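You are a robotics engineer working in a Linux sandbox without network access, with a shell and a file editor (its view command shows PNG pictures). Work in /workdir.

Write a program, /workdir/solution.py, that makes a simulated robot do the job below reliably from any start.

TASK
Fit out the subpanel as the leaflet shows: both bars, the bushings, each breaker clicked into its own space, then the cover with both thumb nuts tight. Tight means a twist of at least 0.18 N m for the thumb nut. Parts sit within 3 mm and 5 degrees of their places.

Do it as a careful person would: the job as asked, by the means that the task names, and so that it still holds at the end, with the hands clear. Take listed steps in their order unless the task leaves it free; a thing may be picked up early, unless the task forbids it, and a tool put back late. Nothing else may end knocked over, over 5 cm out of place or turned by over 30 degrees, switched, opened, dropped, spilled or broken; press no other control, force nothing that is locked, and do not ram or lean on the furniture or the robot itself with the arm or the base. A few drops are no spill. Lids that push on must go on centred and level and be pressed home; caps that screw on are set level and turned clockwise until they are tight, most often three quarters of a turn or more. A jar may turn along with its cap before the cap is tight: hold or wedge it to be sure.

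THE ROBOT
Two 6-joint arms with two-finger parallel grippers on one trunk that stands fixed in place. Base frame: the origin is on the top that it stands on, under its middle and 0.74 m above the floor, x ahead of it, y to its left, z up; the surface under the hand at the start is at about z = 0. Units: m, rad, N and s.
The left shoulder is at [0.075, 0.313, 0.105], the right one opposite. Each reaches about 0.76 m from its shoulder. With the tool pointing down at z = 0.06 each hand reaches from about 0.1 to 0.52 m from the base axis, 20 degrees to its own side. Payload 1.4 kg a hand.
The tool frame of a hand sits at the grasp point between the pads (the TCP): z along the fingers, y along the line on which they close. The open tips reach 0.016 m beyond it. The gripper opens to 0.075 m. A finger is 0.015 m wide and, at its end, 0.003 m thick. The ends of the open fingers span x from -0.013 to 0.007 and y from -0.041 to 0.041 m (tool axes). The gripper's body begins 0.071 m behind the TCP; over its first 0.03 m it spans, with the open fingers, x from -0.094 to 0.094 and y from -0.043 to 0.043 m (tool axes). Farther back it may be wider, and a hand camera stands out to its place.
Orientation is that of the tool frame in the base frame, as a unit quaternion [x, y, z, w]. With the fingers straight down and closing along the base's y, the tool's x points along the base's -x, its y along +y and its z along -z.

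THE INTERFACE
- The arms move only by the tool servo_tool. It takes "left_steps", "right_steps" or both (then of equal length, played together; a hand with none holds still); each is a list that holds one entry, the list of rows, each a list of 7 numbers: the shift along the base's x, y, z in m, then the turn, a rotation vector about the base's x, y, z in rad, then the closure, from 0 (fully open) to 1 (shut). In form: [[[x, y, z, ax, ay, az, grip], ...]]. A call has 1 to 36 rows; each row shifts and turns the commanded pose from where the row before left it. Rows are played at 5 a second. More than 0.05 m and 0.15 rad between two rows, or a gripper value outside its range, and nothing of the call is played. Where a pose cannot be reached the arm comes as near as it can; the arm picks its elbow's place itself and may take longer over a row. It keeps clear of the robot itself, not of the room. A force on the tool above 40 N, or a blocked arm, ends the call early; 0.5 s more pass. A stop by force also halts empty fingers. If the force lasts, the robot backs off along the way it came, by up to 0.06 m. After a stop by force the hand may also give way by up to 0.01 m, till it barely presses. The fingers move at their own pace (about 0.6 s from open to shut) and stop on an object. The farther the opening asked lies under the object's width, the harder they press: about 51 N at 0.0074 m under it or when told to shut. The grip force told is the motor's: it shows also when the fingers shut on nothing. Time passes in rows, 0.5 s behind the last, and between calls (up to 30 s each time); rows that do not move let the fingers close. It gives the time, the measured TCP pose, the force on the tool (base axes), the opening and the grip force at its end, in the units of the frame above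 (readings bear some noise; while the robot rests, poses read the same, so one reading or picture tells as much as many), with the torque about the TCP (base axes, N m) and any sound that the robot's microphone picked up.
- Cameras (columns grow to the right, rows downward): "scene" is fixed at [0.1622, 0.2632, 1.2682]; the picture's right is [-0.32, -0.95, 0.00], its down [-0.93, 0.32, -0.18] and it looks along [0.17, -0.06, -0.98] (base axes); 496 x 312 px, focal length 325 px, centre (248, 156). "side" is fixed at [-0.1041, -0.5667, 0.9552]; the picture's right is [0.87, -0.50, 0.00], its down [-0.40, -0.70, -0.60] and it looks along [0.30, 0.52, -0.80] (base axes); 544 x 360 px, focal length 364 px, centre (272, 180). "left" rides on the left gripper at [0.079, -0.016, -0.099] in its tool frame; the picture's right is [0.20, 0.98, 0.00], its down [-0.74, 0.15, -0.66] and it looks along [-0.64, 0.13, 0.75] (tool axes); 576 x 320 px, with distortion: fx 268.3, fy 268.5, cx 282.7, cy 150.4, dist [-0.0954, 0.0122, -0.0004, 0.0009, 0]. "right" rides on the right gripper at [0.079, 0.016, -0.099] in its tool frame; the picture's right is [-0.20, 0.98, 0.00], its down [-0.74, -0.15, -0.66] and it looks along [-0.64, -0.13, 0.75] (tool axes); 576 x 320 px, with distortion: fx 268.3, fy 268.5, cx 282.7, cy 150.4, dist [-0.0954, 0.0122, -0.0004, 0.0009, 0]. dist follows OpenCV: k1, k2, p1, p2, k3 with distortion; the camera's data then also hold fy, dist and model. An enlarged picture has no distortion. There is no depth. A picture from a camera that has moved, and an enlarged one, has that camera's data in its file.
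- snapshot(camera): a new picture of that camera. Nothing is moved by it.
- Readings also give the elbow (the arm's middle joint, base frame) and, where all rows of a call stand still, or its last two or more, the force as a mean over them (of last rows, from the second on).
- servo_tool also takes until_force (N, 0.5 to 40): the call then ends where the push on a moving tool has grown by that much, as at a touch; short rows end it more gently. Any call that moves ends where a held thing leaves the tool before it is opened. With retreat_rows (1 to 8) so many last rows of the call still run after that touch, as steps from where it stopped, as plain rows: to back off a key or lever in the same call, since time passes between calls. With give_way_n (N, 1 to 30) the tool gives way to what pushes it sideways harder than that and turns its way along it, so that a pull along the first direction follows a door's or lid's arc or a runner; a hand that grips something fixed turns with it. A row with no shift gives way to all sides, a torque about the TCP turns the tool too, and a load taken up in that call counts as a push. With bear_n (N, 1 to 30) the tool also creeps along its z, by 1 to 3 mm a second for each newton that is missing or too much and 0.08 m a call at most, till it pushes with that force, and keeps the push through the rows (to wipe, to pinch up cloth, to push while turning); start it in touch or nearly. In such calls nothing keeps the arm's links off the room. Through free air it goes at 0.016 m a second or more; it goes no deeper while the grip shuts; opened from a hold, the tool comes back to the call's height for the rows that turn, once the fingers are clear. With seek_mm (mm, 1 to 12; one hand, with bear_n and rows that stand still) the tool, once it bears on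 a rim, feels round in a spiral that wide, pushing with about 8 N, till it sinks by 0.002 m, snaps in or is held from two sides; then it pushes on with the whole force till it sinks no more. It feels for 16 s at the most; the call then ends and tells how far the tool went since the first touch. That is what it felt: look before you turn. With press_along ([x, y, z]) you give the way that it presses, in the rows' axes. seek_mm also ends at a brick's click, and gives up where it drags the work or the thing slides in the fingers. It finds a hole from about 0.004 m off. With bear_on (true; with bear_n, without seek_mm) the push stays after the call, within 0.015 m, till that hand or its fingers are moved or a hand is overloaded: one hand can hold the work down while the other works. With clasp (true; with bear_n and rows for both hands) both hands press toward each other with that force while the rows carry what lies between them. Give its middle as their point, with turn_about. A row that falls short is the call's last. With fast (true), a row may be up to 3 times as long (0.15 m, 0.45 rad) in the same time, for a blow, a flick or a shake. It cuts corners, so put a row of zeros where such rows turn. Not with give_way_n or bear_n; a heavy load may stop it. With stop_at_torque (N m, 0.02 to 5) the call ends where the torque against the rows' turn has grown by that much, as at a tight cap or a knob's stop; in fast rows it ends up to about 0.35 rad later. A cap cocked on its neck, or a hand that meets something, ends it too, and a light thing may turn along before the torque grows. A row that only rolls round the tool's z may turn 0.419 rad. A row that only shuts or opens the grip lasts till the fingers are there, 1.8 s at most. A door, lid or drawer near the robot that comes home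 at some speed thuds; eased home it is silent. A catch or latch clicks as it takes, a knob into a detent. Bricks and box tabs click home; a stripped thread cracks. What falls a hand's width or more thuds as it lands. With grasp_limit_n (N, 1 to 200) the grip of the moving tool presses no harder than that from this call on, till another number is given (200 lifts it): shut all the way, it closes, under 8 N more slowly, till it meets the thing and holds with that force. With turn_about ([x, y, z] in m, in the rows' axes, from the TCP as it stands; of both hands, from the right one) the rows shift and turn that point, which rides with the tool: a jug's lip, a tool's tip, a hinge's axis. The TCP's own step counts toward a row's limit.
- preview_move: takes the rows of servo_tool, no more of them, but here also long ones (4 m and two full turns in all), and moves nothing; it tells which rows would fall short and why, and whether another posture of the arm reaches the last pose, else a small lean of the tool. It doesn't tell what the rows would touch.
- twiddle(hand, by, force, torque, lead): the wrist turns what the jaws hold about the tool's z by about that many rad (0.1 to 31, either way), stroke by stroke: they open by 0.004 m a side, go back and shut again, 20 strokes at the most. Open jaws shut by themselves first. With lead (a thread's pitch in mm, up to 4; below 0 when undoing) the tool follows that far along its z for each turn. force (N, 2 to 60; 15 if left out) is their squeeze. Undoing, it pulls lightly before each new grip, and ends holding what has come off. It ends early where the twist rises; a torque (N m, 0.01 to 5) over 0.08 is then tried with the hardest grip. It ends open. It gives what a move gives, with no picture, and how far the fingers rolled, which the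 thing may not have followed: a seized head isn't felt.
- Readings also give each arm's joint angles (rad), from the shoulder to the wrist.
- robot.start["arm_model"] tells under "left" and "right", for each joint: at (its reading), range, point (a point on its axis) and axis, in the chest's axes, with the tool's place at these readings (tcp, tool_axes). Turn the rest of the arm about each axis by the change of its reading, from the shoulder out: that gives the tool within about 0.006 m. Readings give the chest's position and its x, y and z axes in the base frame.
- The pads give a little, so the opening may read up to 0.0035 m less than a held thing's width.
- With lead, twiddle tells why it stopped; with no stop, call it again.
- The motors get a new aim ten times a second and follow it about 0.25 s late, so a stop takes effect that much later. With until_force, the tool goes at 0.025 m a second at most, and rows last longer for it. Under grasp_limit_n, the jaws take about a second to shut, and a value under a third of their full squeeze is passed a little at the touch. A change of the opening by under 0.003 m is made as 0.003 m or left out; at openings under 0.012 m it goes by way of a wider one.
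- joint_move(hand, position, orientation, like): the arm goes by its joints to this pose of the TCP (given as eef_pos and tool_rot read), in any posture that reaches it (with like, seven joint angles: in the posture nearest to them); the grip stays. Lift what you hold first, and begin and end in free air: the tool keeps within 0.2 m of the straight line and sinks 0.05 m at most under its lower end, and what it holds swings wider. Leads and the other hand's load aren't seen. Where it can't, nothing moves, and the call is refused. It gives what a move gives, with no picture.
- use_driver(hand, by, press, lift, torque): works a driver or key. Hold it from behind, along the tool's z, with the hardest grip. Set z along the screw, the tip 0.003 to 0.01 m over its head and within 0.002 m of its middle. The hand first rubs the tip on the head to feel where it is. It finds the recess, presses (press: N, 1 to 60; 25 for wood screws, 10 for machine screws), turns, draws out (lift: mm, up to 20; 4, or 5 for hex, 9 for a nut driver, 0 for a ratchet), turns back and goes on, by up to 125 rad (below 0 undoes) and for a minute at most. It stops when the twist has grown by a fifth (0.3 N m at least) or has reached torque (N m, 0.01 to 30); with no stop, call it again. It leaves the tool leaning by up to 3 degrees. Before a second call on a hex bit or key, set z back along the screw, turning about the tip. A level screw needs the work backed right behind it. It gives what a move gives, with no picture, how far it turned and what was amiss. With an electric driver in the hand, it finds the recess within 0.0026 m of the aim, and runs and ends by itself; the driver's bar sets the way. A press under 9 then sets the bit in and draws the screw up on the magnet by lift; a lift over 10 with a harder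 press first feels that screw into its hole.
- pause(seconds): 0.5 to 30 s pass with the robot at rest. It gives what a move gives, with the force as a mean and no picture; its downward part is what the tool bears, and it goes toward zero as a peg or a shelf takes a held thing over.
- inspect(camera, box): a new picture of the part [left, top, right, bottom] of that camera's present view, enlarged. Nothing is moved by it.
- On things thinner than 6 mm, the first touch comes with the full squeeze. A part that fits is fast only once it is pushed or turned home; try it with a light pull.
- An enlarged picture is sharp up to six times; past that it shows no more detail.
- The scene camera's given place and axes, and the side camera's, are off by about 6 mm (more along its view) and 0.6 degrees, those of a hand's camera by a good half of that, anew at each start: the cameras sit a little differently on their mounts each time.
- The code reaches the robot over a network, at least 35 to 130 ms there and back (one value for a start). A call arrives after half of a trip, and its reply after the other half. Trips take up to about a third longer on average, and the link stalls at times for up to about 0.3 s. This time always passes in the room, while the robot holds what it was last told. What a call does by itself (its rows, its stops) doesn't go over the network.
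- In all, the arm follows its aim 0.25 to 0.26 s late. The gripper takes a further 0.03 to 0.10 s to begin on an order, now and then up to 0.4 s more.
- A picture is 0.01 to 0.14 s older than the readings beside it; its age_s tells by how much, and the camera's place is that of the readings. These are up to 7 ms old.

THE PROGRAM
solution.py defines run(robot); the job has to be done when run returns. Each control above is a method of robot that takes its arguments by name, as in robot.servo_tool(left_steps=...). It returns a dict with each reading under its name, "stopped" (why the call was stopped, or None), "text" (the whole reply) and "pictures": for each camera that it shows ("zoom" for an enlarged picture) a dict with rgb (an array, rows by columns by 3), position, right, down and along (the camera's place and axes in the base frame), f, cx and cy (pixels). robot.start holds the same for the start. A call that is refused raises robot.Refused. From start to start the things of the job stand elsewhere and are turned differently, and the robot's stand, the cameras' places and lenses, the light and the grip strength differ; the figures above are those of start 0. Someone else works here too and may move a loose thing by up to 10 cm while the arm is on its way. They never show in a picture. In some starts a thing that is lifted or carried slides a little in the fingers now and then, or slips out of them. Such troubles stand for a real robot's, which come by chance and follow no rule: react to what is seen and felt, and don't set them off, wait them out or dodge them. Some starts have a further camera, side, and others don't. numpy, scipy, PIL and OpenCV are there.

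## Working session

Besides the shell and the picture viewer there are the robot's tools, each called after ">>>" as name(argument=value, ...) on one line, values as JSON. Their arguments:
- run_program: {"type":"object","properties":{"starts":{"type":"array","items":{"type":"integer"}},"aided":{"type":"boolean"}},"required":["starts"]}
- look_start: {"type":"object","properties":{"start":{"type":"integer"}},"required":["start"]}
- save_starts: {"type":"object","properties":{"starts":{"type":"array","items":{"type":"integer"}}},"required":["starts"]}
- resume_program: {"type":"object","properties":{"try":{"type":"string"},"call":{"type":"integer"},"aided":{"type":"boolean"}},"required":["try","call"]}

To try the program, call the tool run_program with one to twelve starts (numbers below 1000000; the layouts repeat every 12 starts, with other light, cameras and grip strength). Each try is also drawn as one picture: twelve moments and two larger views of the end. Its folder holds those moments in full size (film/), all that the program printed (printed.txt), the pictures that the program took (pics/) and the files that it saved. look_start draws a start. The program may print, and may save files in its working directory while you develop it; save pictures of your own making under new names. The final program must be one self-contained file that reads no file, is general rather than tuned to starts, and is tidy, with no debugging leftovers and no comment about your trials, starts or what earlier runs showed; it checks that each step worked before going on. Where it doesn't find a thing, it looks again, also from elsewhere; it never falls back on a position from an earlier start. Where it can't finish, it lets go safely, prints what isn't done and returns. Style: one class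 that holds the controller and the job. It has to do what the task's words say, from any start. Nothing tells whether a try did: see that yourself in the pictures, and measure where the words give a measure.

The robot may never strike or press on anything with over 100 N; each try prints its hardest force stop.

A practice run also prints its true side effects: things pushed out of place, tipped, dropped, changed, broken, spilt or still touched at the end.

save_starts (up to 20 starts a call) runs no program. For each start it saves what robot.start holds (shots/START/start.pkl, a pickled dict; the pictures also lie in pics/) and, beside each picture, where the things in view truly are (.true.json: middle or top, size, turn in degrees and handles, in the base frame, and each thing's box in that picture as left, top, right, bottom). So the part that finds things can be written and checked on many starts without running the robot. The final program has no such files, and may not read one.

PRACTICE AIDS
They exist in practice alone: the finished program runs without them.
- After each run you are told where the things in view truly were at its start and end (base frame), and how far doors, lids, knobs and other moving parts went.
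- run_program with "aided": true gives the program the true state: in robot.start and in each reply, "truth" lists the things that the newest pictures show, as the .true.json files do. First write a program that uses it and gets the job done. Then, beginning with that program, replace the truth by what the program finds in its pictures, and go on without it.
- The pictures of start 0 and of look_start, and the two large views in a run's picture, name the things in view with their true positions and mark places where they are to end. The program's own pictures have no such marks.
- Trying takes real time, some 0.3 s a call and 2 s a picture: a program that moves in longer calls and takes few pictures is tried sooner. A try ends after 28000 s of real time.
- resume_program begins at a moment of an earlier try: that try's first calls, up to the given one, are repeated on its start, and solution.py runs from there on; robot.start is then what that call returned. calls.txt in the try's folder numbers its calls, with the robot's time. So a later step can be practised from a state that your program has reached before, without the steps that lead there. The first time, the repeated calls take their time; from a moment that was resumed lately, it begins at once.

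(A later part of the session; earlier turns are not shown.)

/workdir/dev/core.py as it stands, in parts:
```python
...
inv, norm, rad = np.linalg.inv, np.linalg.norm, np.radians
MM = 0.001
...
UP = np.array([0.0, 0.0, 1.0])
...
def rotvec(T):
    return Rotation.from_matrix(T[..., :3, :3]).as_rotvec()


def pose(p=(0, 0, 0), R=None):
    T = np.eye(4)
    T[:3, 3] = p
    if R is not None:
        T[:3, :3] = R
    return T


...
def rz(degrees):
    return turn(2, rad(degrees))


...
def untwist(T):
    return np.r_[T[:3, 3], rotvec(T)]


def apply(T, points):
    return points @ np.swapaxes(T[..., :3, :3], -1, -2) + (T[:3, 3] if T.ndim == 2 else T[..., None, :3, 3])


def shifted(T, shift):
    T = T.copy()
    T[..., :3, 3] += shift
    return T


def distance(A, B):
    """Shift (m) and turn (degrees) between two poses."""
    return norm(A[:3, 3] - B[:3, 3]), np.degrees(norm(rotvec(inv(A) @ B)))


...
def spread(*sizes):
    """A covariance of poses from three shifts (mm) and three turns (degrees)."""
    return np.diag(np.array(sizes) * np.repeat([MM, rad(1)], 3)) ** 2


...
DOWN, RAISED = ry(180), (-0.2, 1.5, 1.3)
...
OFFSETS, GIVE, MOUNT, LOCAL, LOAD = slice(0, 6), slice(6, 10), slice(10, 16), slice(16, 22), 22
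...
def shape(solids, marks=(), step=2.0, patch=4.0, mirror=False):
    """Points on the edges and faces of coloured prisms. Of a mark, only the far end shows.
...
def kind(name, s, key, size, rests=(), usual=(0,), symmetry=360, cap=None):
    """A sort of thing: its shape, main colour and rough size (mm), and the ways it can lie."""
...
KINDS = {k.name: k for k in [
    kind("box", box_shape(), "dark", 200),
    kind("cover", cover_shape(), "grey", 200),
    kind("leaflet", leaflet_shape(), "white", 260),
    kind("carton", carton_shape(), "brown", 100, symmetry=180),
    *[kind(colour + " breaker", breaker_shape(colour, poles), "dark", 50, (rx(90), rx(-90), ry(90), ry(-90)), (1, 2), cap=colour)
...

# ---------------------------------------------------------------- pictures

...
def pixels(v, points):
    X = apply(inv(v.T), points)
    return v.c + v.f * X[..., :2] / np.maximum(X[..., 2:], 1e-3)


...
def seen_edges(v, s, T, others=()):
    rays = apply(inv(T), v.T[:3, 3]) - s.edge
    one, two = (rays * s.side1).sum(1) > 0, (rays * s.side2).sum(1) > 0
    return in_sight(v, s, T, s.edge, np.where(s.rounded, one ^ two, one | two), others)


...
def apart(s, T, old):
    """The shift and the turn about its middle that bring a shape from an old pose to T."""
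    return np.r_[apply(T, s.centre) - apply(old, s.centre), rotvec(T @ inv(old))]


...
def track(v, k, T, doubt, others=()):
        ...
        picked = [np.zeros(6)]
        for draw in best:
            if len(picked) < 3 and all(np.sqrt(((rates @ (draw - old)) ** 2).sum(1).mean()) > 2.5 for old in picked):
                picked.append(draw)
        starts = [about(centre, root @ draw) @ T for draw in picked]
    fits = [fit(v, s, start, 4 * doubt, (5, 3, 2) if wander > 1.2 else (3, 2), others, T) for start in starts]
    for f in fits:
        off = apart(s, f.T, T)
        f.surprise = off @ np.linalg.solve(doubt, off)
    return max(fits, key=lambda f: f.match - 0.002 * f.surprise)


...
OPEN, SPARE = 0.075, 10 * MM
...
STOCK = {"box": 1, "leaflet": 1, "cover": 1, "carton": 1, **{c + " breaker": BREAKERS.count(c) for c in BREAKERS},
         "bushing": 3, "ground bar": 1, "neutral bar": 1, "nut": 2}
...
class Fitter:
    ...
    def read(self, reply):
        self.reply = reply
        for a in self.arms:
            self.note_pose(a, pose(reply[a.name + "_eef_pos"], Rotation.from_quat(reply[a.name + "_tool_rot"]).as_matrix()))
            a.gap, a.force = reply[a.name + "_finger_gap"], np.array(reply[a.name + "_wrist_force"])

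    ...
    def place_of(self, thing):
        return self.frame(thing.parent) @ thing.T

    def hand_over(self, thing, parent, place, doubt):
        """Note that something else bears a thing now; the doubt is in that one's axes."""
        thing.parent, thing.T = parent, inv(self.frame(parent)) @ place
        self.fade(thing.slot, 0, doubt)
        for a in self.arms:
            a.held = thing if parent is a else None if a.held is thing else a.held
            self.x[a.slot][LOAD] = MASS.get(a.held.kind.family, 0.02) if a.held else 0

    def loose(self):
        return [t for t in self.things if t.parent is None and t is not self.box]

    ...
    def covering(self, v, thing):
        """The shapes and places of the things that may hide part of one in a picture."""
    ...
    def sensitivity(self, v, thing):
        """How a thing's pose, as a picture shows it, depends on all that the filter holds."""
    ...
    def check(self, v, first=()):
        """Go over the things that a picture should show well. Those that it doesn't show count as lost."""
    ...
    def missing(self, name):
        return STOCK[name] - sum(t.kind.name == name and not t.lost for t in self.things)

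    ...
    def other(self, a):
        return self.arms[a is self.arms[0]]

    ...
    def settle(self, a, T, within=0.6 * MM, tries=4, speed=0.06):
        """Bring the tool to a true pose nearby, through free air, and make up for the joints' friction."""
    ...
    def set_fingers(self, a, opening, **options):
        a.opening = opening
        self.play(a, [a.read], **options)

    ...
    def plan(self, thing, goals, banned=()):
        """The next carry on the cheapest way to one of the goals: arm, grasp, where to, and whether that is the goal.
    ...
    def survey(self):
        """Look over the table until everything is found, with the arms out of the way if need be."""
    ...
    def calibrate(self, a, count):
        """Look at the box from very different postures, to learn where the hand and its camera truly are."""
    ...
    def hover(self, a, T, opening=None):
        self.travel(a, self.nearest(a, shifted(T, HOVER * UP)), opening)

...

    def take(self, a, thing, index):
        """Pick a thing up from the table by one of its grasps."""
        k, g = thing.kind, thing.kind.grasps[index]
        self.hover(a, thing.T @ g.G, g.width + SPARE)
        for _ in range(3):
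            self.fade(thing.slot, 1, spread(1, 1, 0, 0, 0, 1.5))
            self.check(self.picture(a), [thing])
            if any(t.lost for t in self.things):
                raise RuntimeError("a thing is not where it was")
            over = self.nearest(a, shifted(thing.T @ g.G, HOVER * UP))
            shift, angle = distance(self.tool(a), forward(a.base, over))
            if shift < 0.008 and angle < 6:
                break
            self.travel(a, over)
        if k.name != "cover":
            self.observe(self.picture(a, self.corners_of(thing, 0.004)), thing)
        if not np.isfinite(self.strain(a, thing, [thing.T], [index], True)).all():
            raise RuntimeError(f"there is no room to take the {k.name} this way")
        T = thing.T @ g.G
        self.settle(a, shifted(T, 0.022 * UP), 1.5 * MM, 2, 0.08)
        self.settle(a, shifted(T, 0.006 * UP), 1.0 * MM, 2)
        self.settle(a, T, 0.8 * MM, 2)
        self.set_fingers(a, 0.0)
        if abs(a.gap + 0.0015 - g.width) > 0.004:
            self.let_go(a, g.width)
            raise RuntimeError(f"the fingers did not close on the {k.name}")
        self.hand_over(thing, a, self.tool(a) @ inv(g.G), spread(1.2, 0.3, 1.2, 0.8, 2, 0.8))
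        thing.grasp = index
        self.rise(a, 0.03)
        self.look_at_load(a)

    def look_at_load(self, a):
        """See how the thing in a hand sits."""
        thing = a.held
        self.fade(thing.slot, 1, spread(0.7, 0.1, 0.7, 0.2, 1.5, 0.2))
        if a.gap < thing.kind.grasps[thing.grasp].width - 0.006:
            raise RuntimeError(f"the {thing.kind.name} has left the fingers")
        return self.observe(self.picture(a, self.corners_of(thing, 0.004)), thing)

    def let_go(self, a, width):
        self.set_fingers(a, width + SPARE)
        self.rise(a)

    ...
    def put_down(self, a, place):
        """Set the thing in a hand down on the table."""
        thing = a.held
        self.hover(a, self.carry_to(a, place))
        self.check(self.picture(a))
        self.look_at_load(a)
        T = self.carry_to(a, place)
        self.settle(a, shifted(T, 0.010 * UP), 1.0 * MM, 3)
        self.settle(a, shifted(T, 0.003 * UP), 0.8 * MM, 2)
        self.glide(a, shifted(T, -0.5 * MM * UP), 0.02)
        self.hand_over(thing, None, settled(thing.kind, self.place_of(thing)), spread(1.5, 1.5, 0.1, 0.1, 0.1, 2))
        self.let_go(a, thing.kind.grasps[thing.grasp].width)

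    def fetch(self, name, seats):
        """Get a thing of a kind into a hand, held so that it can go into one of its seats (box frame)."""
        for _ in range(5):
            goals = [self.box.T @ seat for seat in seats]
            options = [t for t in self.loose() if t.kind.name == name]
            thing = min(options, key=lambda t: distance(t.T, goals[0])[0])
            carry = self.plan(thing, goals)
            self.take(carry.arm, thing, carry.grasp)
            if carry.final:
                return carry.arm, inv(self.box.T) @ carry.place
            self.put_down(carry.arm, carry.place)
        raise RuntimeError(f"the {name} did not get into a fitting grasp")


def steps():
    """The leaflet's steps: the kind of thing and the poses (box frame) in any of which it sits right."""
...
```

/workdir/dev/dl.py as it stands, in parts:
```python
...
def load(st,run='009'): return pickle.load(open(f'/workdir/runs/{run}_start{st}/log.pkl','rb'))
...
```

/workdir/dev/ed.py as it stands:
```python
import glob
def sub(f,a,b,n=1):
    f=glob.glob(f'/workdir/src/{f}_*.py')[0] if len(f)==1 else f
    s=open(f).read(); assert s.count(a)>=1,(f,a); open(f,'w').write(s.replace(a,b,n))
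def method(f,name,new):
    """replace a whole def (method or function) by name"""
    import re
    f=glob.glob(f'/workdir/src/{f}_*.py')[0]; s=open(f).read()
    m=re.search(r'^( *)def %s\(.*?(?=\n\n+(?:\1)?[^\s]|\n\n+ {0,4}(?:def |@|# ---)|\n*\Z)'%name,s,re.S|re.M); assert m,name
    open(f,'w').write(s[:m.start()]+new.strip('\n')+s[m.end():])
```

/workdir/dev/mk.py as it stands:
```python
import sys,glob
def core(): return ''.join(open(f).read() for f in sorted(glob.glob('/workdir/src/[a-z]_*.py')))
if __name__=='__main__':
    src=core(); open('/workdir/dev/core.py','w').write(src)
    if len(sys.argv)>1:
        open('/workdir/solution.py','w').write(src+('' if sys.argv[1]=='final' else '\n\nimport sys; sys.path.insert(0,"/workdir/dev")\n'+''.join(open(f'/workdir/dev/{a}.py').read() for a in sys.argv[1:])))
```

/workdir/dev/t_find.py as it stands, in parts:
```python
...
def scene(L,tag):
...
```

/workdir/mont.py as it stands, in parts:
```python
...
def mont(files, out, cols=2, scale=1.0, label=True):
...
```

```bash
cd /workdir/dev; python3 - <<'E'
from ed import *
sub('h','''def take(self, a, thing, index):
        """Pick a thing up from the table by one of its grasps."""
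        k, g = thing.kind, thing.kind.grasps[index]
        self.hover(a, thing.T @ g.G, g.width + SPARE)''','''def take(self, a, thing, g):
        """Pick a thing up by a grasp."""
        k = thing.kind
        self.hover(a, thing.T @ g.G, g.opening)''')
sub('h','[thing.T], [index], True)','[thing.T], [g])')
sub('h','''        if abs(a.gap + 0.0015 - g.width) > 0.004:
            self.let_go(a, g.width)''','''        if not g.width - 0.005 < a.gap < g.opening - 0.006:
            self.let_go(a, g)''')
sub('h','''        self.hand_over(thing, a, self.tool(a) @ inv(g.G), spread(1.2, 0.3, 1.2, 0.8, 2, 0.8))
        thing.grasp = index
''','''        self.hand_over(thing, a, self.tool(a) @ inv(g.G), spread(1.2, 0.3, 1.2, 0.8, 2, 0.8))
        thing.grasp, a.holding_gap = g, a.gap
''')
sub('h','if a.gap < thing.kind.grasps[thing.grasp].width - 0.006:','if a.gap < thing.grasp.width - 0.006:')
sub('h','''def let_go(self, a, width):
        self.set_fingers(a, width + SPARE)''','''def let_go(self, a, grasp):
        self.set_fingers(a, grasp.opening)''')
sub('h','self.let_go(a, thing.kind.grasps[thing.grasp].width)','self.let_go(a, thing.grasp)')
sub('h','''            options = [t for t in self.loose() if t.kind.name == name]
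            thing = min(options, key=lambda t: distance(t.T, goals[0])[0])
            carry = self.plan(thing, goals)
            self.take(carry.arm, thing, carry.grasp)''','''            carries = [c for c in (self.plan(t, goals) for t in self.loose() if t.kind.name == name) if c]
            if not carries:
                raise RuntimeError(f"no way was found to fetch a {name}")
            carry = min(carries, key=lambda c: c.cost)
            self.take(carry.arm, carry.thing, carry.grasp)''')
E
cat > harness.py <<'E'
import pickle, time, os, traceback, json
np.set_printoptions(precision=4, suppress=True, linewidth=200)
def _f(x, n=1): return '[' + ' '.join('%.*f' % (n, v) for v in np.ravel(x)) + ']'
def _p(x): return _f(np.asarray(x)[:3] / MM) + _f(np.degrees(np.asarray(x)[3:]))
def _short(k): return ''.join(w[:2] for w in k.name.split())
class Spy:
    def __init__(s, robot): s._r = robot; s.start = robot.start; s.Refused = robot.Refused; s.calls = 0; s.truth = None; s.pics = 0
    def __getattr__(s, name):
        def call(**kw):
            s.calls += 1; r = getattr(s._r, name)(**kw); s.pics += name == 'inspect'
            if r.get('truth') is not None: s.truth = r['truth']
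            return r
        return call
class _P(pickle.Pickler):
    def persistent_id(s, o): return o.name if isinstance(o, NS) and hasattr(o, 'yaws') else None
class _U(pickle.Unpickler):
    def persistent_load(s, n): return KINDS[n]
class Dev(Fitter):
    SAVE = True
    def __init__(self, robot, state=None):
        self.out = open('log.txt', 'w'); self.t0 = time.time(); self.shown = None; self.npic = 0; spy = Spy(robot)
        if state:
            d = _U(open(state, 'rb')).load(); spy.calls = d.pop('calls'); self.__dict__.update(d); self.robot = spy
        else: super().__init__(spy)
    def log(self, *a):
        print('%4d %5.0f' % (self.robot.calls, self.reply.get('time_s', -1)), *a, file=self.out, flush=True)
    def mark(self, tag):
        self.flush(); d = {k: v for k, v in self.__dict__.items() if k not in ('out', 'robot', 'shown', 't0', 'npic')}
        d['reply'] = {k: v for k, v in self.reply.items() if k != 'pictures'}; d['calls'] = self.robot.calls
        _P(open('state_%d.pkl' % self.robot.calls, 'wb')).dump(d); self.log('== MARK', tag, 'real %.0f cpu %.0f pics %d' % (time.time() - self.t0, time.process_time(), self.robot.pics))
    def flush(self):
        if self.shown is not None:
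            n, v, marks = self.shown; self.shown = None; sc = 1 if v.source is self.scene else 1.5
            im = cv2.resize(v.rgb[..., ::-1], None, fx=sc, fy=sc, interpolation=cv2.INTER_CUBIC)
            cs, _ = cv2.findContours(v.blind, cv2.RETR_LIST, cv2.CHAIN_APPROX_SIMPLE); cv2.polylines(im, [(c * sc).astype(np.int32) for c in cs], True, (255, 128, 0), 1)
            for uv, col in marks:
                for u in uv: cv2.circle(im, tuple(np.round(((u + .5) * sc - .5) * 8).astype(int)), 5, col, -1, cv2.LINE_AA, 3)
            cv2.putText(im, str(n), (4, 16), 0, 0.55, (255, 0, 255), 2); os.makedirs('ov', exist_ok=True); cv2.imwrite('ov/%d.jpg' % n, im, [cv2.IMWRITE_JPEG_QUALITY, 88])
    def picture(self, source, around=None):
        self.flush(); v = super().picture(source, around); self.shown = (self.robot.calls, v, [])
        self.log('PIC', source.name, 'f %.0f' % v.f)
        if self.SAVE:
            os.makedirs('raw', exist_ok=True)
            _P(open('raw/%d.pkl' % self.robot.calls, 'wb')).dump(dict(jpg=cv2.imencode('.jpg', v.rgb, [cv2.IMWRITE_JPEG_QUALITY, 97, cv2.IMWRITE_JPEG_SAMPLING_FACTOR, cv2.IMWRITE_JPEG_SAMPLING_FACTOR_444])[1], T=v.T, f=v.f, c=v.c, blind=cv2.imencode('.png', v.blind)[1], source=source.name,
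                tool=None if source is self.scene else self.tool(source), gap=getattr(source, 'gap', 0), truth=self.robot.truth,
                things=[(t.kind, self.place_of(t), 'table' if t.parent is None else 'box' if t.parent is self.box else 'hand', (lambda H: H @ self.P @ H.T)(self.sensitivity(v, t))) for t in self.things]))
        return v
    def true_error(self, thing):
        c = apply(self.place_of(thing), thing.kind.shape.centre); tr = [t for t in self.robot.truth or [] if thing.kind.name in t['name'].replace('double ', '')]
        if not tr: return ''
        t = min(tr, key=lambda t: norm(c - t['centre'])); return 'true-err ' + _f((c - t['centre']) / MM, 0) + ' tilt %s' % t['tilt']
    def observe(self, v, thing):
        old, eye = self.place_of(thing), v.T; f = super().observe(v, thing); s = thing.kind.shape
        if f.count:
            w = NS(**{**vars(v), 'T': eye}); self.shown and self.shown[2].append((pixels(w, apply(f.T, s.edge[seen_edges(w, s, f.T, self.covering(w, thing))])), (0, 255, 0) if f.seen else (0, 0, 255)))
            j = getattr(f, 'verdict', None)
            self.log('  obs', _short(thing.kind), 'T' if thing.parent is None else 'B' if thing.parent is self.box else 'H', f.seen, 'n%d m%.2f s%.0f' % (f.count, f.match, getattr(f, 'surprise', -1)), _p(apart(s, f.T, old)), 'j%.2f sh%.2f' % (j.score, j.shown) if j else '', self.true_error(thing))
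        return f
    def play(self, a, poses, **o):
        r = super().play(a, poses, **o); txt = self.reply['text']
        odd = [l for l in txt.split('\n') if not l.startswith(('left', 'right', 'time_s', 'chest', 'truth'))]
        self.log('  mv', a.name[0], len(poses), _f(self.tool(a)[:3, 3] / MM), 'miss', _p(np.r_[a.read[:3, 3] - poses[-1][:3, 3], rotvec(a.read @ inv(poses[-1]))]), 'F', _f(a.force, 0), 'gap %.1f' % (a.gap / MM), o or '', r or '', ' '.join(odd)[:300])
        return r
    def take(self, a, thing, g):
        self.log('TAKE', thing.kind.name, a.name, 'axis', g.axis, 'odd' * g.odd, 'lean %.0f' % np.degrees(np.arccos(np.clip(-(self.place_of(thing) @ g.G)[2, 2], -1, 1))), _f(self.place_of(thing)[:3, 3] / MM, 0))
        super().take(a, thing, g); self.log('  in hand vs grasp', _p(untwist(thing.T @ g.G)))
    def put_down(self, a, place):
        self.log('PUT', _f(place[:3, 3] / MM, 0)); super().put_down(a, place)
    def cal(self):
        for a in self.arms: l = self.x[a.slot]; self.log('CAL', a.name, _f(np.degrees(l[:10]), 2), _p(l[MOUNT]), 'sd', _p(np.sqrt(np.diag(self.P))[a.slot][MOUNT]))
        self.log('CAL scene', _p(self.x[self.scene.slot]), 'box', _p(untwist(self.box.T)))
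def guarded(body, robot, state=None):
    F = Dev(robot, state)
    try: body(F)
    except Exception as e:
        F.log(traceback.format_exc()); print('EXC', repr(e)[:200])
    F.mark('end')
E
cat > x1.py <<'E'
def body(F):
    F.survey(); F.mark('surveyed'); print('missing',[n for n in STOCK if F.missing(n)])
    near=min(F.arms,key=lambda a:abs(a.base[1]-F.box.T[1,3]))
    F.calibrate(F.other(near),6); F.calibrate(near,8); F.cal(); F.mark('calibrated')
    name,seats=steps()[6]
    a,seat=F.fetch(name,seats); F.mark('fetched')
def run(robot): guarded(body,robot)
E
python3 mk.py harness x1
```

```text
(no output)
```

>>> run_program(starts=[31,13], aided=true)

```text
start 31: the program ran to its end; ended at 170 s after 118 calls; force stops 0; side effects: sub breaker4 is still touched; picture: runs/010_start31/film.png
truly, at the start (base frame, m): neutral bar middle [0.46, 0.076, 0.008], turned -77.0 degrees; ground bar middle [0.568, 0.033, 0.008], turned -15.0 degrees; cable bushing middle [0.497, -0.156, 0.013], turned -54.0 degrees; cable bushing middle [0.5, -0.039, 0.013], turned 124.0 degrees; cable bushing middle [0.446, -0.44, 0.013], turned 162.0 degrees; subpanel cover middle [0.271, 0.075, 0.023], turned -63.0 degrees; orange double breaker middle [0.508, -0.564, 0.025], turned 18.0 degrees; yellow breaker middle [0.439, -0.242, 0.012], turned -168.0 degrees; white breaker middle [0.259, -0.498, 0.012], turned 130.0 degrees; blue breaker middle [0.033, -0.527, 0.012], turned -70.0 degrees; yellow breaker middle [0.373, -0.708, 0.012], turned -1.0 degrees; yellow breaker middle [0.401, -0.555, 0.012], turned -179.0 degrees; white breaker middle [0.093, -0.645, 0.012], turned 59.0 degrees; thumb nut middle [0.216, -0.83, 0.008], turned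 142.0 degrees; thumb nut middle [0.378, -0.79, 0.008], turned 18.0 degrees; leaflet middle [0.655, -0.265, 0.133], turned -92.0 degrees
truly, at the end (base frame, m): neutral bar middle [0.46, 0.076, 0.008], turned -77.0 degrees; ground bar middle [0.568, 0.033, 0.008], turned -15.0 degrees; cable bushing middle [0.497, -0.156, 0.013], turned -54.0 degrees; cable bushing middle [0.5, -0.039, 0.013], turned 124.0 degrees; cable bushing middle [0.446, -0.44, 0.013], turned 162.0 degrees; subpanel cover middle [0.271, 0.075, 0.023], turned -63.0 degrees; orange double breaker middle [0.508, -0.564, 0.025], turned 18.0 degrees; yellow breaker middle [0.439, -0.242, 0.012], turned -168.0 degrees; white breaker middle [0.259, -0.498, 0.012], turned 130.0 degrees; blue breaker middle [0.033, -0.527, 0.012], turned -70.0 degrees; yellow breaker middle [0.264, -0.639, 0.061], turned -164.0 degrees; yellow breaker middle [0.401, -0.555, 0.012], turned -179.0 degrees; white breaker middle [0.093, -0.645, 0.012], turned 59.0 degrees; thumb nut middle [0.216, -0.83, 0.008], turned 142.0 degrees; thumb nut middle [0.378, -0.79, 0.008], turned 18.0 degrees; cable staple carton middle [0.67, -0.8, 0.035], turned -99.0 degrees
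missing ['carton']

start 13: the program ran to its end; ended at 144 s after 85 calls; force stops 0; side effects: sub breaker5 is still touched; picture: runs/010_start13/film.png
truly, at the start (base frame, m): neutral bar middle [0.44, 0.288, 0.008], turned -57.0 degrees; ground bar middle [0.613, 0.47, 0.008], turned 139.0 degrees; cable bushing middle [0.473, 0.183, 0.013], turned 142.0 degrees; cable bushing middle [0.522, -0.051, 0.013], turned 61.0 degrees; cable bushing middle [0.425, 0.155, 0.013], turned -93.0 degrees; subpanel cover middle [0.29, 0.522, 0.019], turned 163.0 degrees; orange double breaker middle [0.315, -0.186, 0.025], turned -23.0 degrees; yellow breaker middle [0.236, -0.352, 0.012], turned -157.0 degrees; white breaker middle [0.44, -0.26, 0.012], turned 21.0 degrees; blue breaker middle [0.131, 0.015, 0.012], turned 39.0 degrees; yellow breaker middle [0.337, -0.294, 0.012], turned 96.0 degrees; yellow breaker middle [0.145, -0.108, 0.012], turned -101.0 degrees; white breaker middle [0.472, 0.064, 0.012], turned 53.0 degrees; thumb nut middle [0.339, -0.101, 0.008], turned 121.0 degrees; thumb nut middle [0.467, -0.026, 0.008], turned 122.0 degrees; cable staple carton middle [0.67, -0.35, 0.035], turned -99.0 degrees
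truly, at the end (base frame, m): neutral bar middle [0.44, 0.288, 0.008], turned -57.0 degrees; ground bar middle [0.613, 0.47, 0.008], turned 139.0 degrees; cable bushing middle [0.473, 0.183, 0.013], turned 142.0 degrees; cable bushing middle [0.522, -0.051, 0.013], turned 61.0 degrees; cable bushing middle [0.425, 0.155, 0.013], turned -93.0 degrees; subpanel cover middle [0.29, 0.522, 0.019], turned 163.0 degrees; orange double breaker middle [0.315, -0.186, 0.025], turned -23.0 degrees; yellow breaker middle [0.236, -0.352, 0.012], turned -157.0 degrees; white breaker middle [0.44, -0.26, 0.012], turned 21.0 degrees; blue breaker middle [0.131, 0.015, 0.012], turned 39.0 degrees; yellow breaker middle [0.337, -0.294, 0.012], turned 96.0 degrees; yellow breaker middle [0.169, -0.128, 0.064], turned 179.0 degrees; white breaker middle [0.472, 0.064, 0.012], turned 53.0 degrees; thumb nut middle [0.339, -0.101, 0.008], turned 121.0 degrees; thumb nut middle [0.467, -0.026, 0.008], turned 122.0 degrees
missing []
```

```bash
cd /workdir/runs/010_start13; grep -n "MARK\|CAL" log.txt; awk '/MARK surveyed/{f=1} /MARK calibrated/{f=0} f' log.txt | grep " bo " | cut -c1-130; awk '/MARK calibrated/{f=1} f' log.txt | cut -c1-175 | head -75
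```

```text
36:  20    20 == MARK surveyed real 26 cpu 14 pics 18
123:  50   105 CAL left [1.61 -0.10 -1.10 0.44 0.60 2.14 0.06 0.26 0.66 0.23] [-1.2 2.0 5.2][0.1 -0.0 0.1] sd [0.8 1.0 1.1][0.1 0.2 0.2]
124:  50   105 CAL right [0.50 -0.15 -1.33 -2.21 -2.25 1.54 0.06 0.27 0.62 0.51] [1.4 1.1 -5.0][-0.0 -0.3 -0.3] sd [0.8 0.8 1.0][0.1 0.2 0.2]
125:  50   105 CAL scene [-6.2 -6.0 -2.7][0.0 -0.1 -1.1] box [295.5 156.2 0.1][-0.0 0.1 1.1]
126:  50   105 == MARK calibrated real 85 cpu 21 pics 32
186:  85   144 == MARK fetched real 117 cpu 23 pics 40
187:  85   144 == MARK end real 117 cpu 23 pics 40
  22    30   obs bo T True n2077 m0.85 s6 [-9.4 -6.8 -28.0][-3.3 2.8 1.8]  
  24    35   obs bo T True n2011 m0.84 s20 [17.6 -10.2 2.3][-1.7 0.0 -0.5]  
  26    42   obs bo T True n2067 m0.87 s5 [2.1 -2.7 -5.2][-0.4 0.8 -0.7]  
  28    45   obs bo T True n2114 m0.86 s5 [3.3 -1.1 1.7][0.1 0.3 0.1]  
  30    49   obs bo T True n2230 m0.83 s1 [-1.3 0.9 -1.1][-0.0 0.3 0.1]  
  32    54   obs bo T True n1818 m0.84 s6 [-0.5 2.2 3.1][0.6 0.4 0.4]  
  35    65   obs bo T True n2010 m0.85 s3 [-16.0 -6.0 -2.9][0.1 2.6 0.3]  
  38    75   obs bo T True n1829 m0.83 s2 [-1.4 -9.2 -2.4][-1.3 -0.1 -0.0]  
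  40    83   obs bo T True n2053 m0.77 s11 [-6.1 -11.4 -3.4][-0.9 0.4 0.2]  
  42    86   obs bo T True n1973 m0.82 s2 [-1.9 0.3 -0.4][0.1 0.6 0.2]  
  44    92   obs bo T True n1974 m0.79 s4 [-3.1 1.0 -0.6][-0.3 0.6 -0.2]  
  46    96   obs bo T True n1981 m0.85 s3 [0.9 2.0 -0.3][-0.2 0.2 0.1]  
  48    99   obs bo T True n2130 m0.81 s2 [-0.9 -0.4 1.2][-0.4 0.3 -0.2]  
  50   105   obs bo T True n1972 m0.78 s1 [0.0 0.5 -0.2][-0.1 0.3 0.2]  
  50   105 == MARK calibrated real 85 cpu 21 pics 32
  50   105 TAKE yellow breaker left axis 0  lean 42 [143 -139 12]
  51   107   mv l 1 [262.3 189.6 180.6] miss [0.7 -0.2 -0.1][-0.3 0.2 -0.0] F [-1 -0 -1] gap 50.0   
  52   112   mv l 19 [154.3 -75.5 65.7] miss [-1.9 -0.4 1.9][0.2 0.4 0.2] F [-0 0 2] gap 50.0   
  53   112 PIC left f 228
  53   112   obs yebr T True n268 m0.92 s3 [-1.9 -1.3 1.1][-0.6 0.3 0.2] j2.19 sh0.98 true-err [4 3 0] tilt 90
  53   112   obs yebr T None n169 m0.83 s1 [0.5 0.3 -0.9][0.2 0.1 0.2] j1.40 sh0.36 true-err [8 7 0] tilt 90
  53   112   obs whbr T None n65 m0.97 s2 [-0.1 0.6 -2.5][0.2 0.4 -0.0] j1.92 sh0.38 true-err [8 9 0] tilt 90
  53   112   obs orbr T True n513 m0.84 s3 [0.7 -0.5 -1.3][-0.2 0.5 -0.5] j1.92 sh1.00 true-err [6 7 0] tilt 90
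  53   112   obs yebr T None n98 m0.85 s2 [-0.5 -0.1 1.3][-0.3 0.1 -0.0] j1.81 sh0.17 true-err [9 5 0] tilt 90
  54   112 PIC left f 593
  54   112   obs yebr T True n271 m0.81 s2 [-0.1 0.2 0.6][-0.2 0.4 0.0]  true-err [4 3 0] tilt 90
  55   113   mv l 2 [156.2 -73.9 39.8] miss [1.0 0.6 -1.0][-0.0 -0.4 -0.1] F [-0 2 2] gap 50.0   
  56   114   mv l 2 [156.0 -73.6 24.9] miss [0.8 0.9 0.1][-0.0 -0.2 -0.1] F [-0 -0 -0] gap 50.0   
  57   115   mv l 1 [155.8 -75.1 24.9] miss [0.5 -0.6 0.1][0.1 0.0 0.0] F [-0 2 -1] gap 50.0   
  58   116   mv l 1 [154.1 -74.6 18.4] miss [-1.2 0.0 -0.4][-0.1 -0.1 -0.2] F [0 -1 3] gap 50.0   
  59   117   mv l 1 [155.4 -74.7 18.3] miss [0.1 -0.1 -0.4][-0.1 0.0 0.1] F [-1 1 0] gap 50.0   
  60   118   mv l 1 [155.5 -75.2 18.6] miss [0.1 -0.6 0.3][-0.0 0.0 0.0] F [0 -0 -0] gap 39.4   
  61   119   mv l 2 [154.7 -70.8 43.7] miss [-0.3 3.5 -4.1][0.8 0.3 0.0] F [0 -0 -2] gap 39.4   
  62   119   mv l 1 [154.5 -73.6 47.3] miss [-0.6 0.7 -0.2][0.3 0.1 -0.1] F [-0 -0 -2] gap 39.4   
  63   119 PIC left f 721
  63   119   obs yebr H True n99 m0.65 s12 [-0.3 -3.0 -2.2][7.0 -1.3 0.2]  true-err [2 3 -3] tilt 90
  63   119   in hand vs grasp [-3.5 0.0 0.3][0.1 6.6 -0.1]
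  63   119 PUT [180 -124 0]
  64   125   mv l 24 [177.3 -128.5 114.3] miss [1.2 -4.9 1.5][-0.1 2.1 -0.6] F [-1 -1 -1] gap 39.4   
  65   125 PIC left f 228
  65   125   obs bo T True n233 m0.80 s3 [1.2 -1.5 0.2][-0.1 0.6 -0.1]  
  65   125   obs yebr T True n188 m0.81 s1 [0.4 -1.1 0.8][0.0 -0.1 0.1] j2.04 sh0.46 true-err [8 7 0] tilt 90
  65   125   obs orbr T None n193 m0.88 s2 [0.5 -0.6 -0.3][0.0 0.0 0.3] j1.91 sh0.32 true-err [6 7 -0] tilt 90
  65   125   obs blbr T True n344 m0.90 s1 [-0.1 0.4 0.5][-0.0 0.1 -0.3] j2.18 sh1.00 true-err [3 4 0] tilt 90
  65   125   obs yebr T True n318 m0.95 s1 [0.5 -0.7 0.1][0.0 0.4 0.0] j2.33 sh1.00 true-err [10 5 0] tilt 90
  66   125 PIC left f 768
  66   125   obs yebr H True n141 m0.69 s1 [-0.1 -0.3 0.8][-0.3 -0.2 -0.0]  true-err [9 4 -2] tilt 8
  67   127   mv l 3 [177.3 -124.9 77.6] miss [0.7 -1.2 0.1][-0.2 0.4 -0.1] F [-0 1 -1] gap 39.4   
  68   128   mv l 1 [176.4 -124.6 77.4] miss [-0.1 -0.9 -0.2][-0.1 0.0 -0.4] F [0 -1 -1] gap 39.4   
  69   128   mv l 1 [176.6 -123.2 71.9] miss [0.1 0.7 1.4][0.1 -0.3 0.1] F [1 0 -0] gap 39.4   
  70   129   mv l 1 [176.3 -123.0 69.6] miss [-0.2 0.7 -0.9][0.3 -0.3 0.2] F [0 1 -1] gap 39.4   
  71   130   mv l 1 [177.1 -124.2 67.7] miss [0.6 -0.4 0.7][-0.0 -0.2 0.3] F [1 2 -1] gap 39.4   
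  72   131   mv l 1 [177.3 -125.1 68.6] miss [0.2 -0.6 0.1][-0.1 -0.0 -0.0] F [-0 2 -0] gap 50.4   
  73   132   mv l 3 [177.4 -125.1 111.8] miss [0.0 -0.0 -1.8][-0.0 -0.2 -0.1] F [1 0 -1] gap 50.4   
  73   132 TAKE yellow breaker left axis 0  lean 6 [181 -124 0]
  74   135   mv l 9 [182.2 -124.5 114.3] miss [0.1 -0.3 3.2][-0.1 -0.7 0.1] F [0 -4 1] gap 50.4   
  75   135 PIC left f 228
  75   135   obs bo T True n48 m0.86 s4 [2.5 -1.2 -1.2][-0.1 0.2 -0.2]  
  75   135   obs yebr T True n285 m0.92 s6 [-5.3 -0.0 -0.3][-0.2 0.3 0.3] j2.36 sh1.00 true-err [8 4 -0] tilt 0
  75   135   obs blbr T True n252 m0.95 s1 [0.7 -0.6 -0.2][-0.1 0.0 0.1] j2.35 sh1.00 true-err [4 4 0] tilt 90
  75   135   obs yebr T True n234 m0.88 s8 [3.3 0.0 1.2][-0.3 0.1 0.4] j2.02 sh0.75 true-err [12 4 0] tilt 90
  76   135 PIC left f 711
  76   135   obs yebr T True n286 m0.74 s1 [-0.3 0.1 -0.1][-0.1 0.3 0.1]  true-err [7 4 -1] tilt 0
  77   137   mv l 2 [179.4 -124.5 87.7] miss [1.5 -0.7 -0.4][0.4 0.0 0.1] F [-0 -2 1] gap 50.4   
  78   137   mv l 1 [178.1 -124.4 87.4] miss [0.3 -0.6 -0.7][-0.0 -0.1 -0.2] F [0 -4 2] gap 50.4   
  79   138   mv l 2 [178.2 -124.0 74.1] miss [0.4 -0.2 2.0][-0.3 0.0 -0.1] F [-0 -2 1] gap 50.4   
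  80   139   mv l 1 [178.1 -122.9 70.4] miss [0.4 0.9 -1.8][-0.1 -0.1 -0.1] F [-0 -2 0] gap 50.4   
  81   140   mv l 1 [177.1 -123.6 67.4] miss [-0.6 0.3 1.2][0.0 0.2 0.0] F [0 -1 -0] gap 50.4   
  82   141   mv l 1 [178.2 -123.9 66.5] miss [0.5 -0.1 0.4][0.0 0.2 0.2] F [-0 3 -0] gap 50.4   
  83   142   mv l 1 [177.9 -124.5 65.5] miss [-0.4 -0.6 -1.0][-0.1 -0.0 -0.1] F [1 -2 1] gap 39.3   
  84   144   mv l 2 [177.4 -125.4 93.9] miss [-0.5 -1.4 -0.7][0.0 -0.0 -0.1] F [-1 3 -2] gap 39.3   
  85   144 PIC left f 564
  85   144   obs yebr H True n219 m0.79 s1 [0.2 -0.4 0.4][0.1 -0.2 -0.3]  true-err [6 4 -1] tilt 0
  85   144   in hand vs grasp [0.1 0.2 -0.4][0.1 0.2 0.2]
  85   144 == MARK fetched real 117 cpu 23 pics 40
  85   144 == MARK end real 117 cpu 23 pics 40
```

```bash
cd /workdir; cat > dev/ov.py <<'E'
import sys,glob; sys.path.insert(0,'/workdir'); import mont,cv2
# usage: ov.py run:call,call run:call ... [cols scale]
fs=[]; rest=[]
for a in sys.argv[1:]:
    if ':' in a:
        r,cs=a.split(':'); n,s=r.split('_'); fs+=[cv2.imread(f'/workdir/runs/{int(n):03d}_start{s}/ov/{c}.jpg') for c in cs.split(',')]
    else: rest.append(float(a))
mont.mont([f for f in fs if f is not None],'/workdir/v/a.png',int(rest[0]) if rest else 2,rest[1] if len(rest)>1 else 0.8)
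E
python3 dev/ov.py 10_13:53,54,63,66,76,85 2 0.85; awk '/MARK calibrated/{f=1} f' runs/010_start31/log.txt | grep -v " mv \|PIC" | cut -c1-150 | grep " H \|TAKE\|PUT\|in hand"
```

```text
  83   131 TAKE yellow breaker right axis 0  lean 42 [387 -719 12]
  96   146   obs yebr H True n118 m0.72 s4 [-1.8 -0.4 1.2][0.0 3.4 -0.1]  true-err [-19 -8 -0] tilt 90
  96   146   in hand vs grasp [-1.1 -0.1 -2.1][0.1 3.2 0.0]
  96   146 PUT [240 -647 0]
  99   153   obs yebr H True n143 m0.88 s6 [-1.2 -0.1 0.7][-0.0 2.6 0.0]  true-err [-18 -7 2] tilt 3
 106   160 TAKE yellow breaker right axis 0  lean 0 [242 -647 0]
 118   170   obs yebr H True n213 m0.78 s3 [-1.7 -0.4 1.2][-0.8 -0.4 0.2]  true-err [-21 -8 0] tilt 0
 118   170   in hand vs grasp [-1.7 -0.4 -0.9][-0.7 0.2 -0.1]
```

View /workdir/v/a.png

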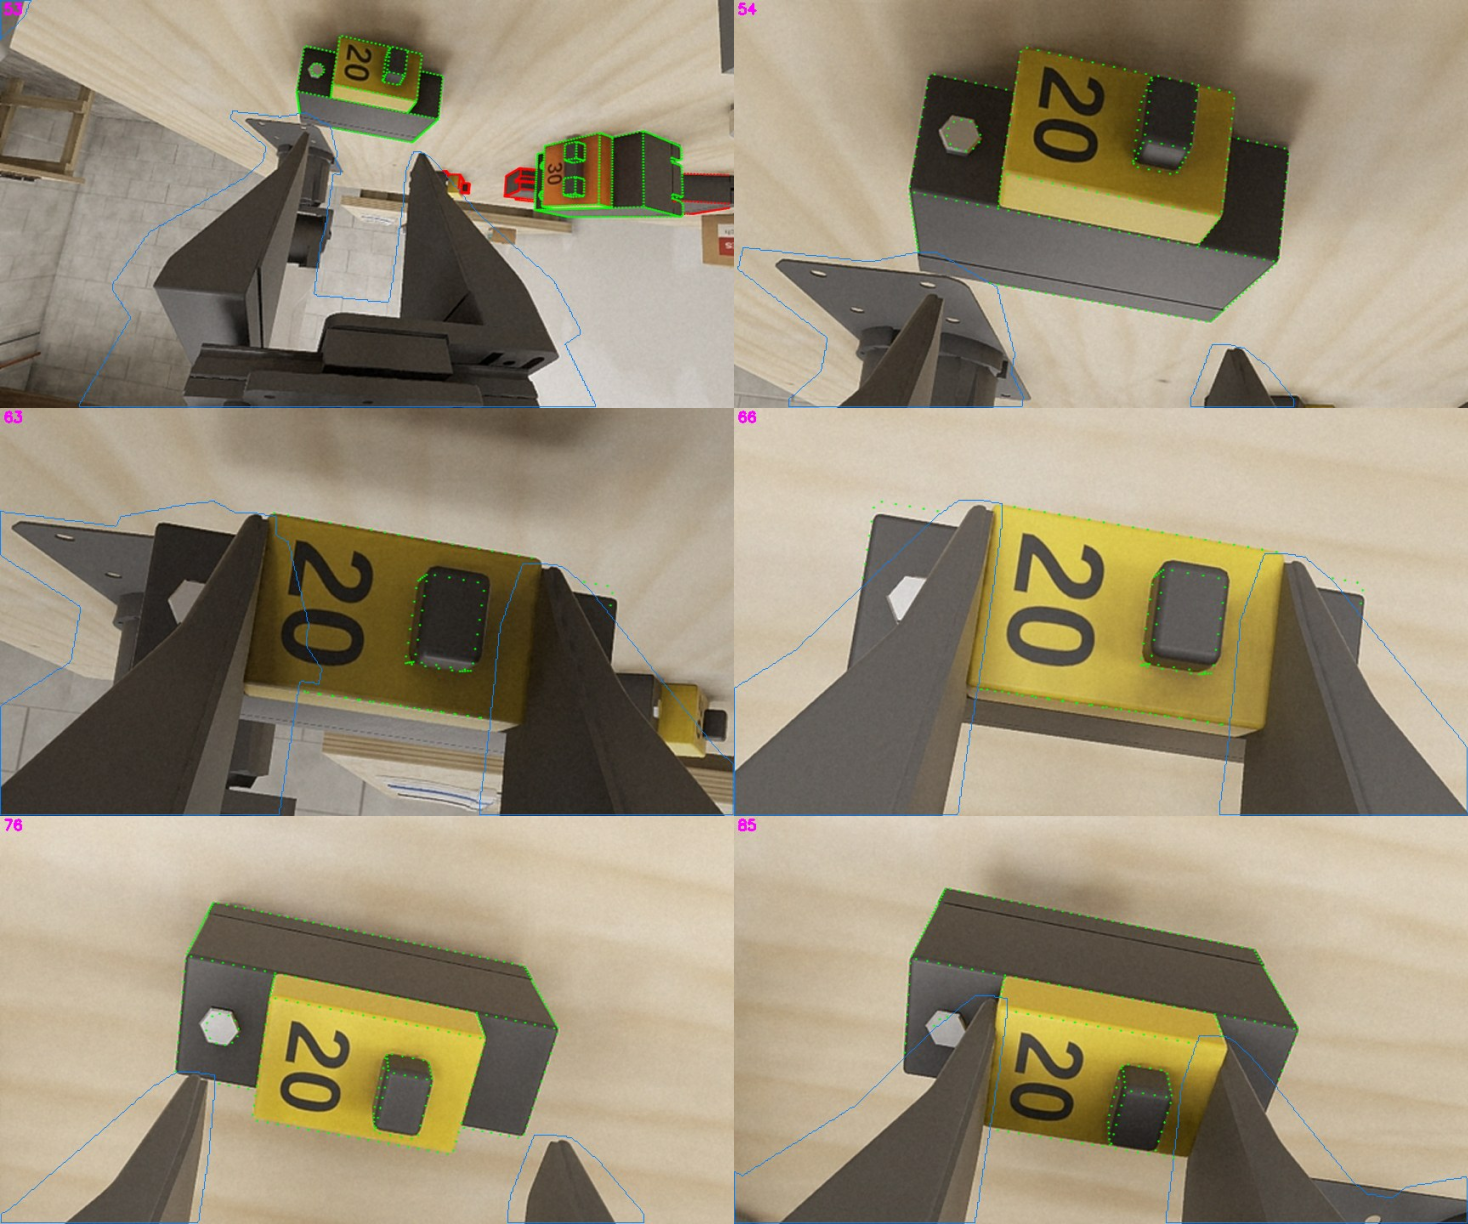

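```bash
cd /workdir/dev; cat > x2.py <<'E'
def body(F):
    a=F.arms[1]; T=pose([0.27,-0.47,0.016])@rz(-35)@DOWN
    F.hover(a,T,0.0); F.check(F.picture(a)); F.log('--- free air')
    def rows(steps,**o):
        P=[]; c=a.read.copy()
        for s in steps: c=shifted(c,np.array(s)*MM); P.append(c)
        F.play(a,P,**o)
    for steps in ([(0,0,-8)]*2,[(0,0,8)]*2,[(0,0,-6),(0,0,-5),(0,0,-3),(0,0,-1.5),(0,0,-.5)],[(0,0,6),(0,0,5),(0,0,3),(0,0,1.5),(0,0,.5)]):
        rows(steps); rows([(0,0,0)])
    F.log('--- small steps')
    for d in [(.5,0,0)]*5+[(-.5,0,0)]*5+[(0,.5,0)]*4+[(0,-.5,0)]*4: rows([d])
    F.log('--- press')
    F.settle(a,shifted(T,0.003*UP))
    for i in range(11): rows([(0,0,-1),(0,0,-1)])
    for i in range(4): rows([(0,0,2.5),(0,0,2.5)])
    rows([(0,0,5)]*2)
    F.log('--- until'); rows([(0,0,-2)]*15,until_force=8); rows([(0,0,0)]*3); rows([(0,0,5)]*2)
    F.log('--- until'); rows([(0,0,-2)]*25,until_force=25); rows([(0,0,0)]*3); rows([(0,0,5)]*2)
    F.log('--- bear'); rows([(0,0,-4)]*2); rows([(0,0,0)]*10,bear_n=20); rows([(0,0,0)]*3); rows([(0,0,5)]*2)
def run(robot): guarded(body,robot,'/workdir/runs/010_start13/state_50.pkl')
E
python3 mk.py harness x2; sed -n '49,52p' ../runs/010_start13/calls.txt
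```

```text
49 105.0 s servo_tool
50 105.2 s inspect
51 107.1 s servo_tool
52 111.5 s servo_tool
```

>>> resume_program(try="010_start13", call=50)

```text
start 13: the program ran to its end; ended at 172 s after 58 calls; force stops 0; side effects: none; picture: runs/011_start13/film.png
truly, at the start (base frame, m): neutral bar middle [0.44, 0.288, 0.008], turned -57.0 degrees; ground bar middle [0.613, 0.47, 0.008], turned 139.0 degrees; cable bushing middle [0.473, 0.183, 0.013], turned 142.0 degrees; cable bushing middle [0.522, -0.051, 0.013], turned 61.0 degrees; cable bushing middle [0.425, 0.155, 0.013], turned -93.0 degrees; subpanel cover middle [0.29, 0.522, 0.019], turned 163.0 degrees; orange double breaker middle [0.315, -0.186, 0.025], turned -23.0 degrees; yellow breaker middle [0.236, -0.352, 0.012], turned -157.0 degrees; white breaker middle [0.44, -0.26, 0.012], turned 21.0 degrees; blue breaker middle [0.131, 0.015, 0.012], turned 39.0 degrees; yellow breaker middle [0.337, -0.294, 0.012], turned 96.0 degrees; yellow breaker middle [0.145, -0.108, 0.012], turned -101.0 degrees; white breaker middle [0.472, 0.064, 0.012], turned 53.0 degrees; thumb nut middle [0.339, -0.101, 0.008], turned 121.0 degrees; thumb nut middle [0.467, -0.026, 0.008], turned 122.0 degrees; cable staple carton middle [0.67, -0.35, 0.035], turned -99.0 degrees
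truly, at the end (base frame, m): neutral bar middle [0.44, 0.288, 0.008], turned -57.0 degrees; ground bar middle [0.613, 0.47, 0.008], turned 139.0 degrees; cable bushing middle [0.473, 0.183, 0.013], turned 142.0 degrees; cable bushing middle [0.522, -0.051, 0.013], turned 61.0 degrees; cable bushing middle [0.425, 0.155, 0.013], turned -93.0 degrees; subpanel cover middle [0.29, 0.522, 0.019], turned 163.0 degrees; orange double breaker middle [0.315, -0.186, 0.025], turned -23.0 degrees; yellow breaker middle [0.236, -0.352, 0.012], turned -157.0 degrees; white breaker middle [0.44, -0.26, 0.012], turned 21.0 degrees; blue breaker middle [0.131, 0.015, 0.012], turned 39.0 degrees; yellow breaker middle [0.337, -0.294, 0.012], turned 96.0 degrees; yellow breaker middle [0.145, -0.108, 0.012], turned -101.0 degrees; white breaker middle [0.472, 0.064, 0.012], turned 53.0 degrees; thumb nut middle [0.339, -0.101, 0.008], turned 121.0 degrees; thumb nut middle [0.467, -0.026, 0.008], turned 122.0 degrees; cable staple carton middle [0.67, -0.35, 0.035], turned -99.0 degrees
```

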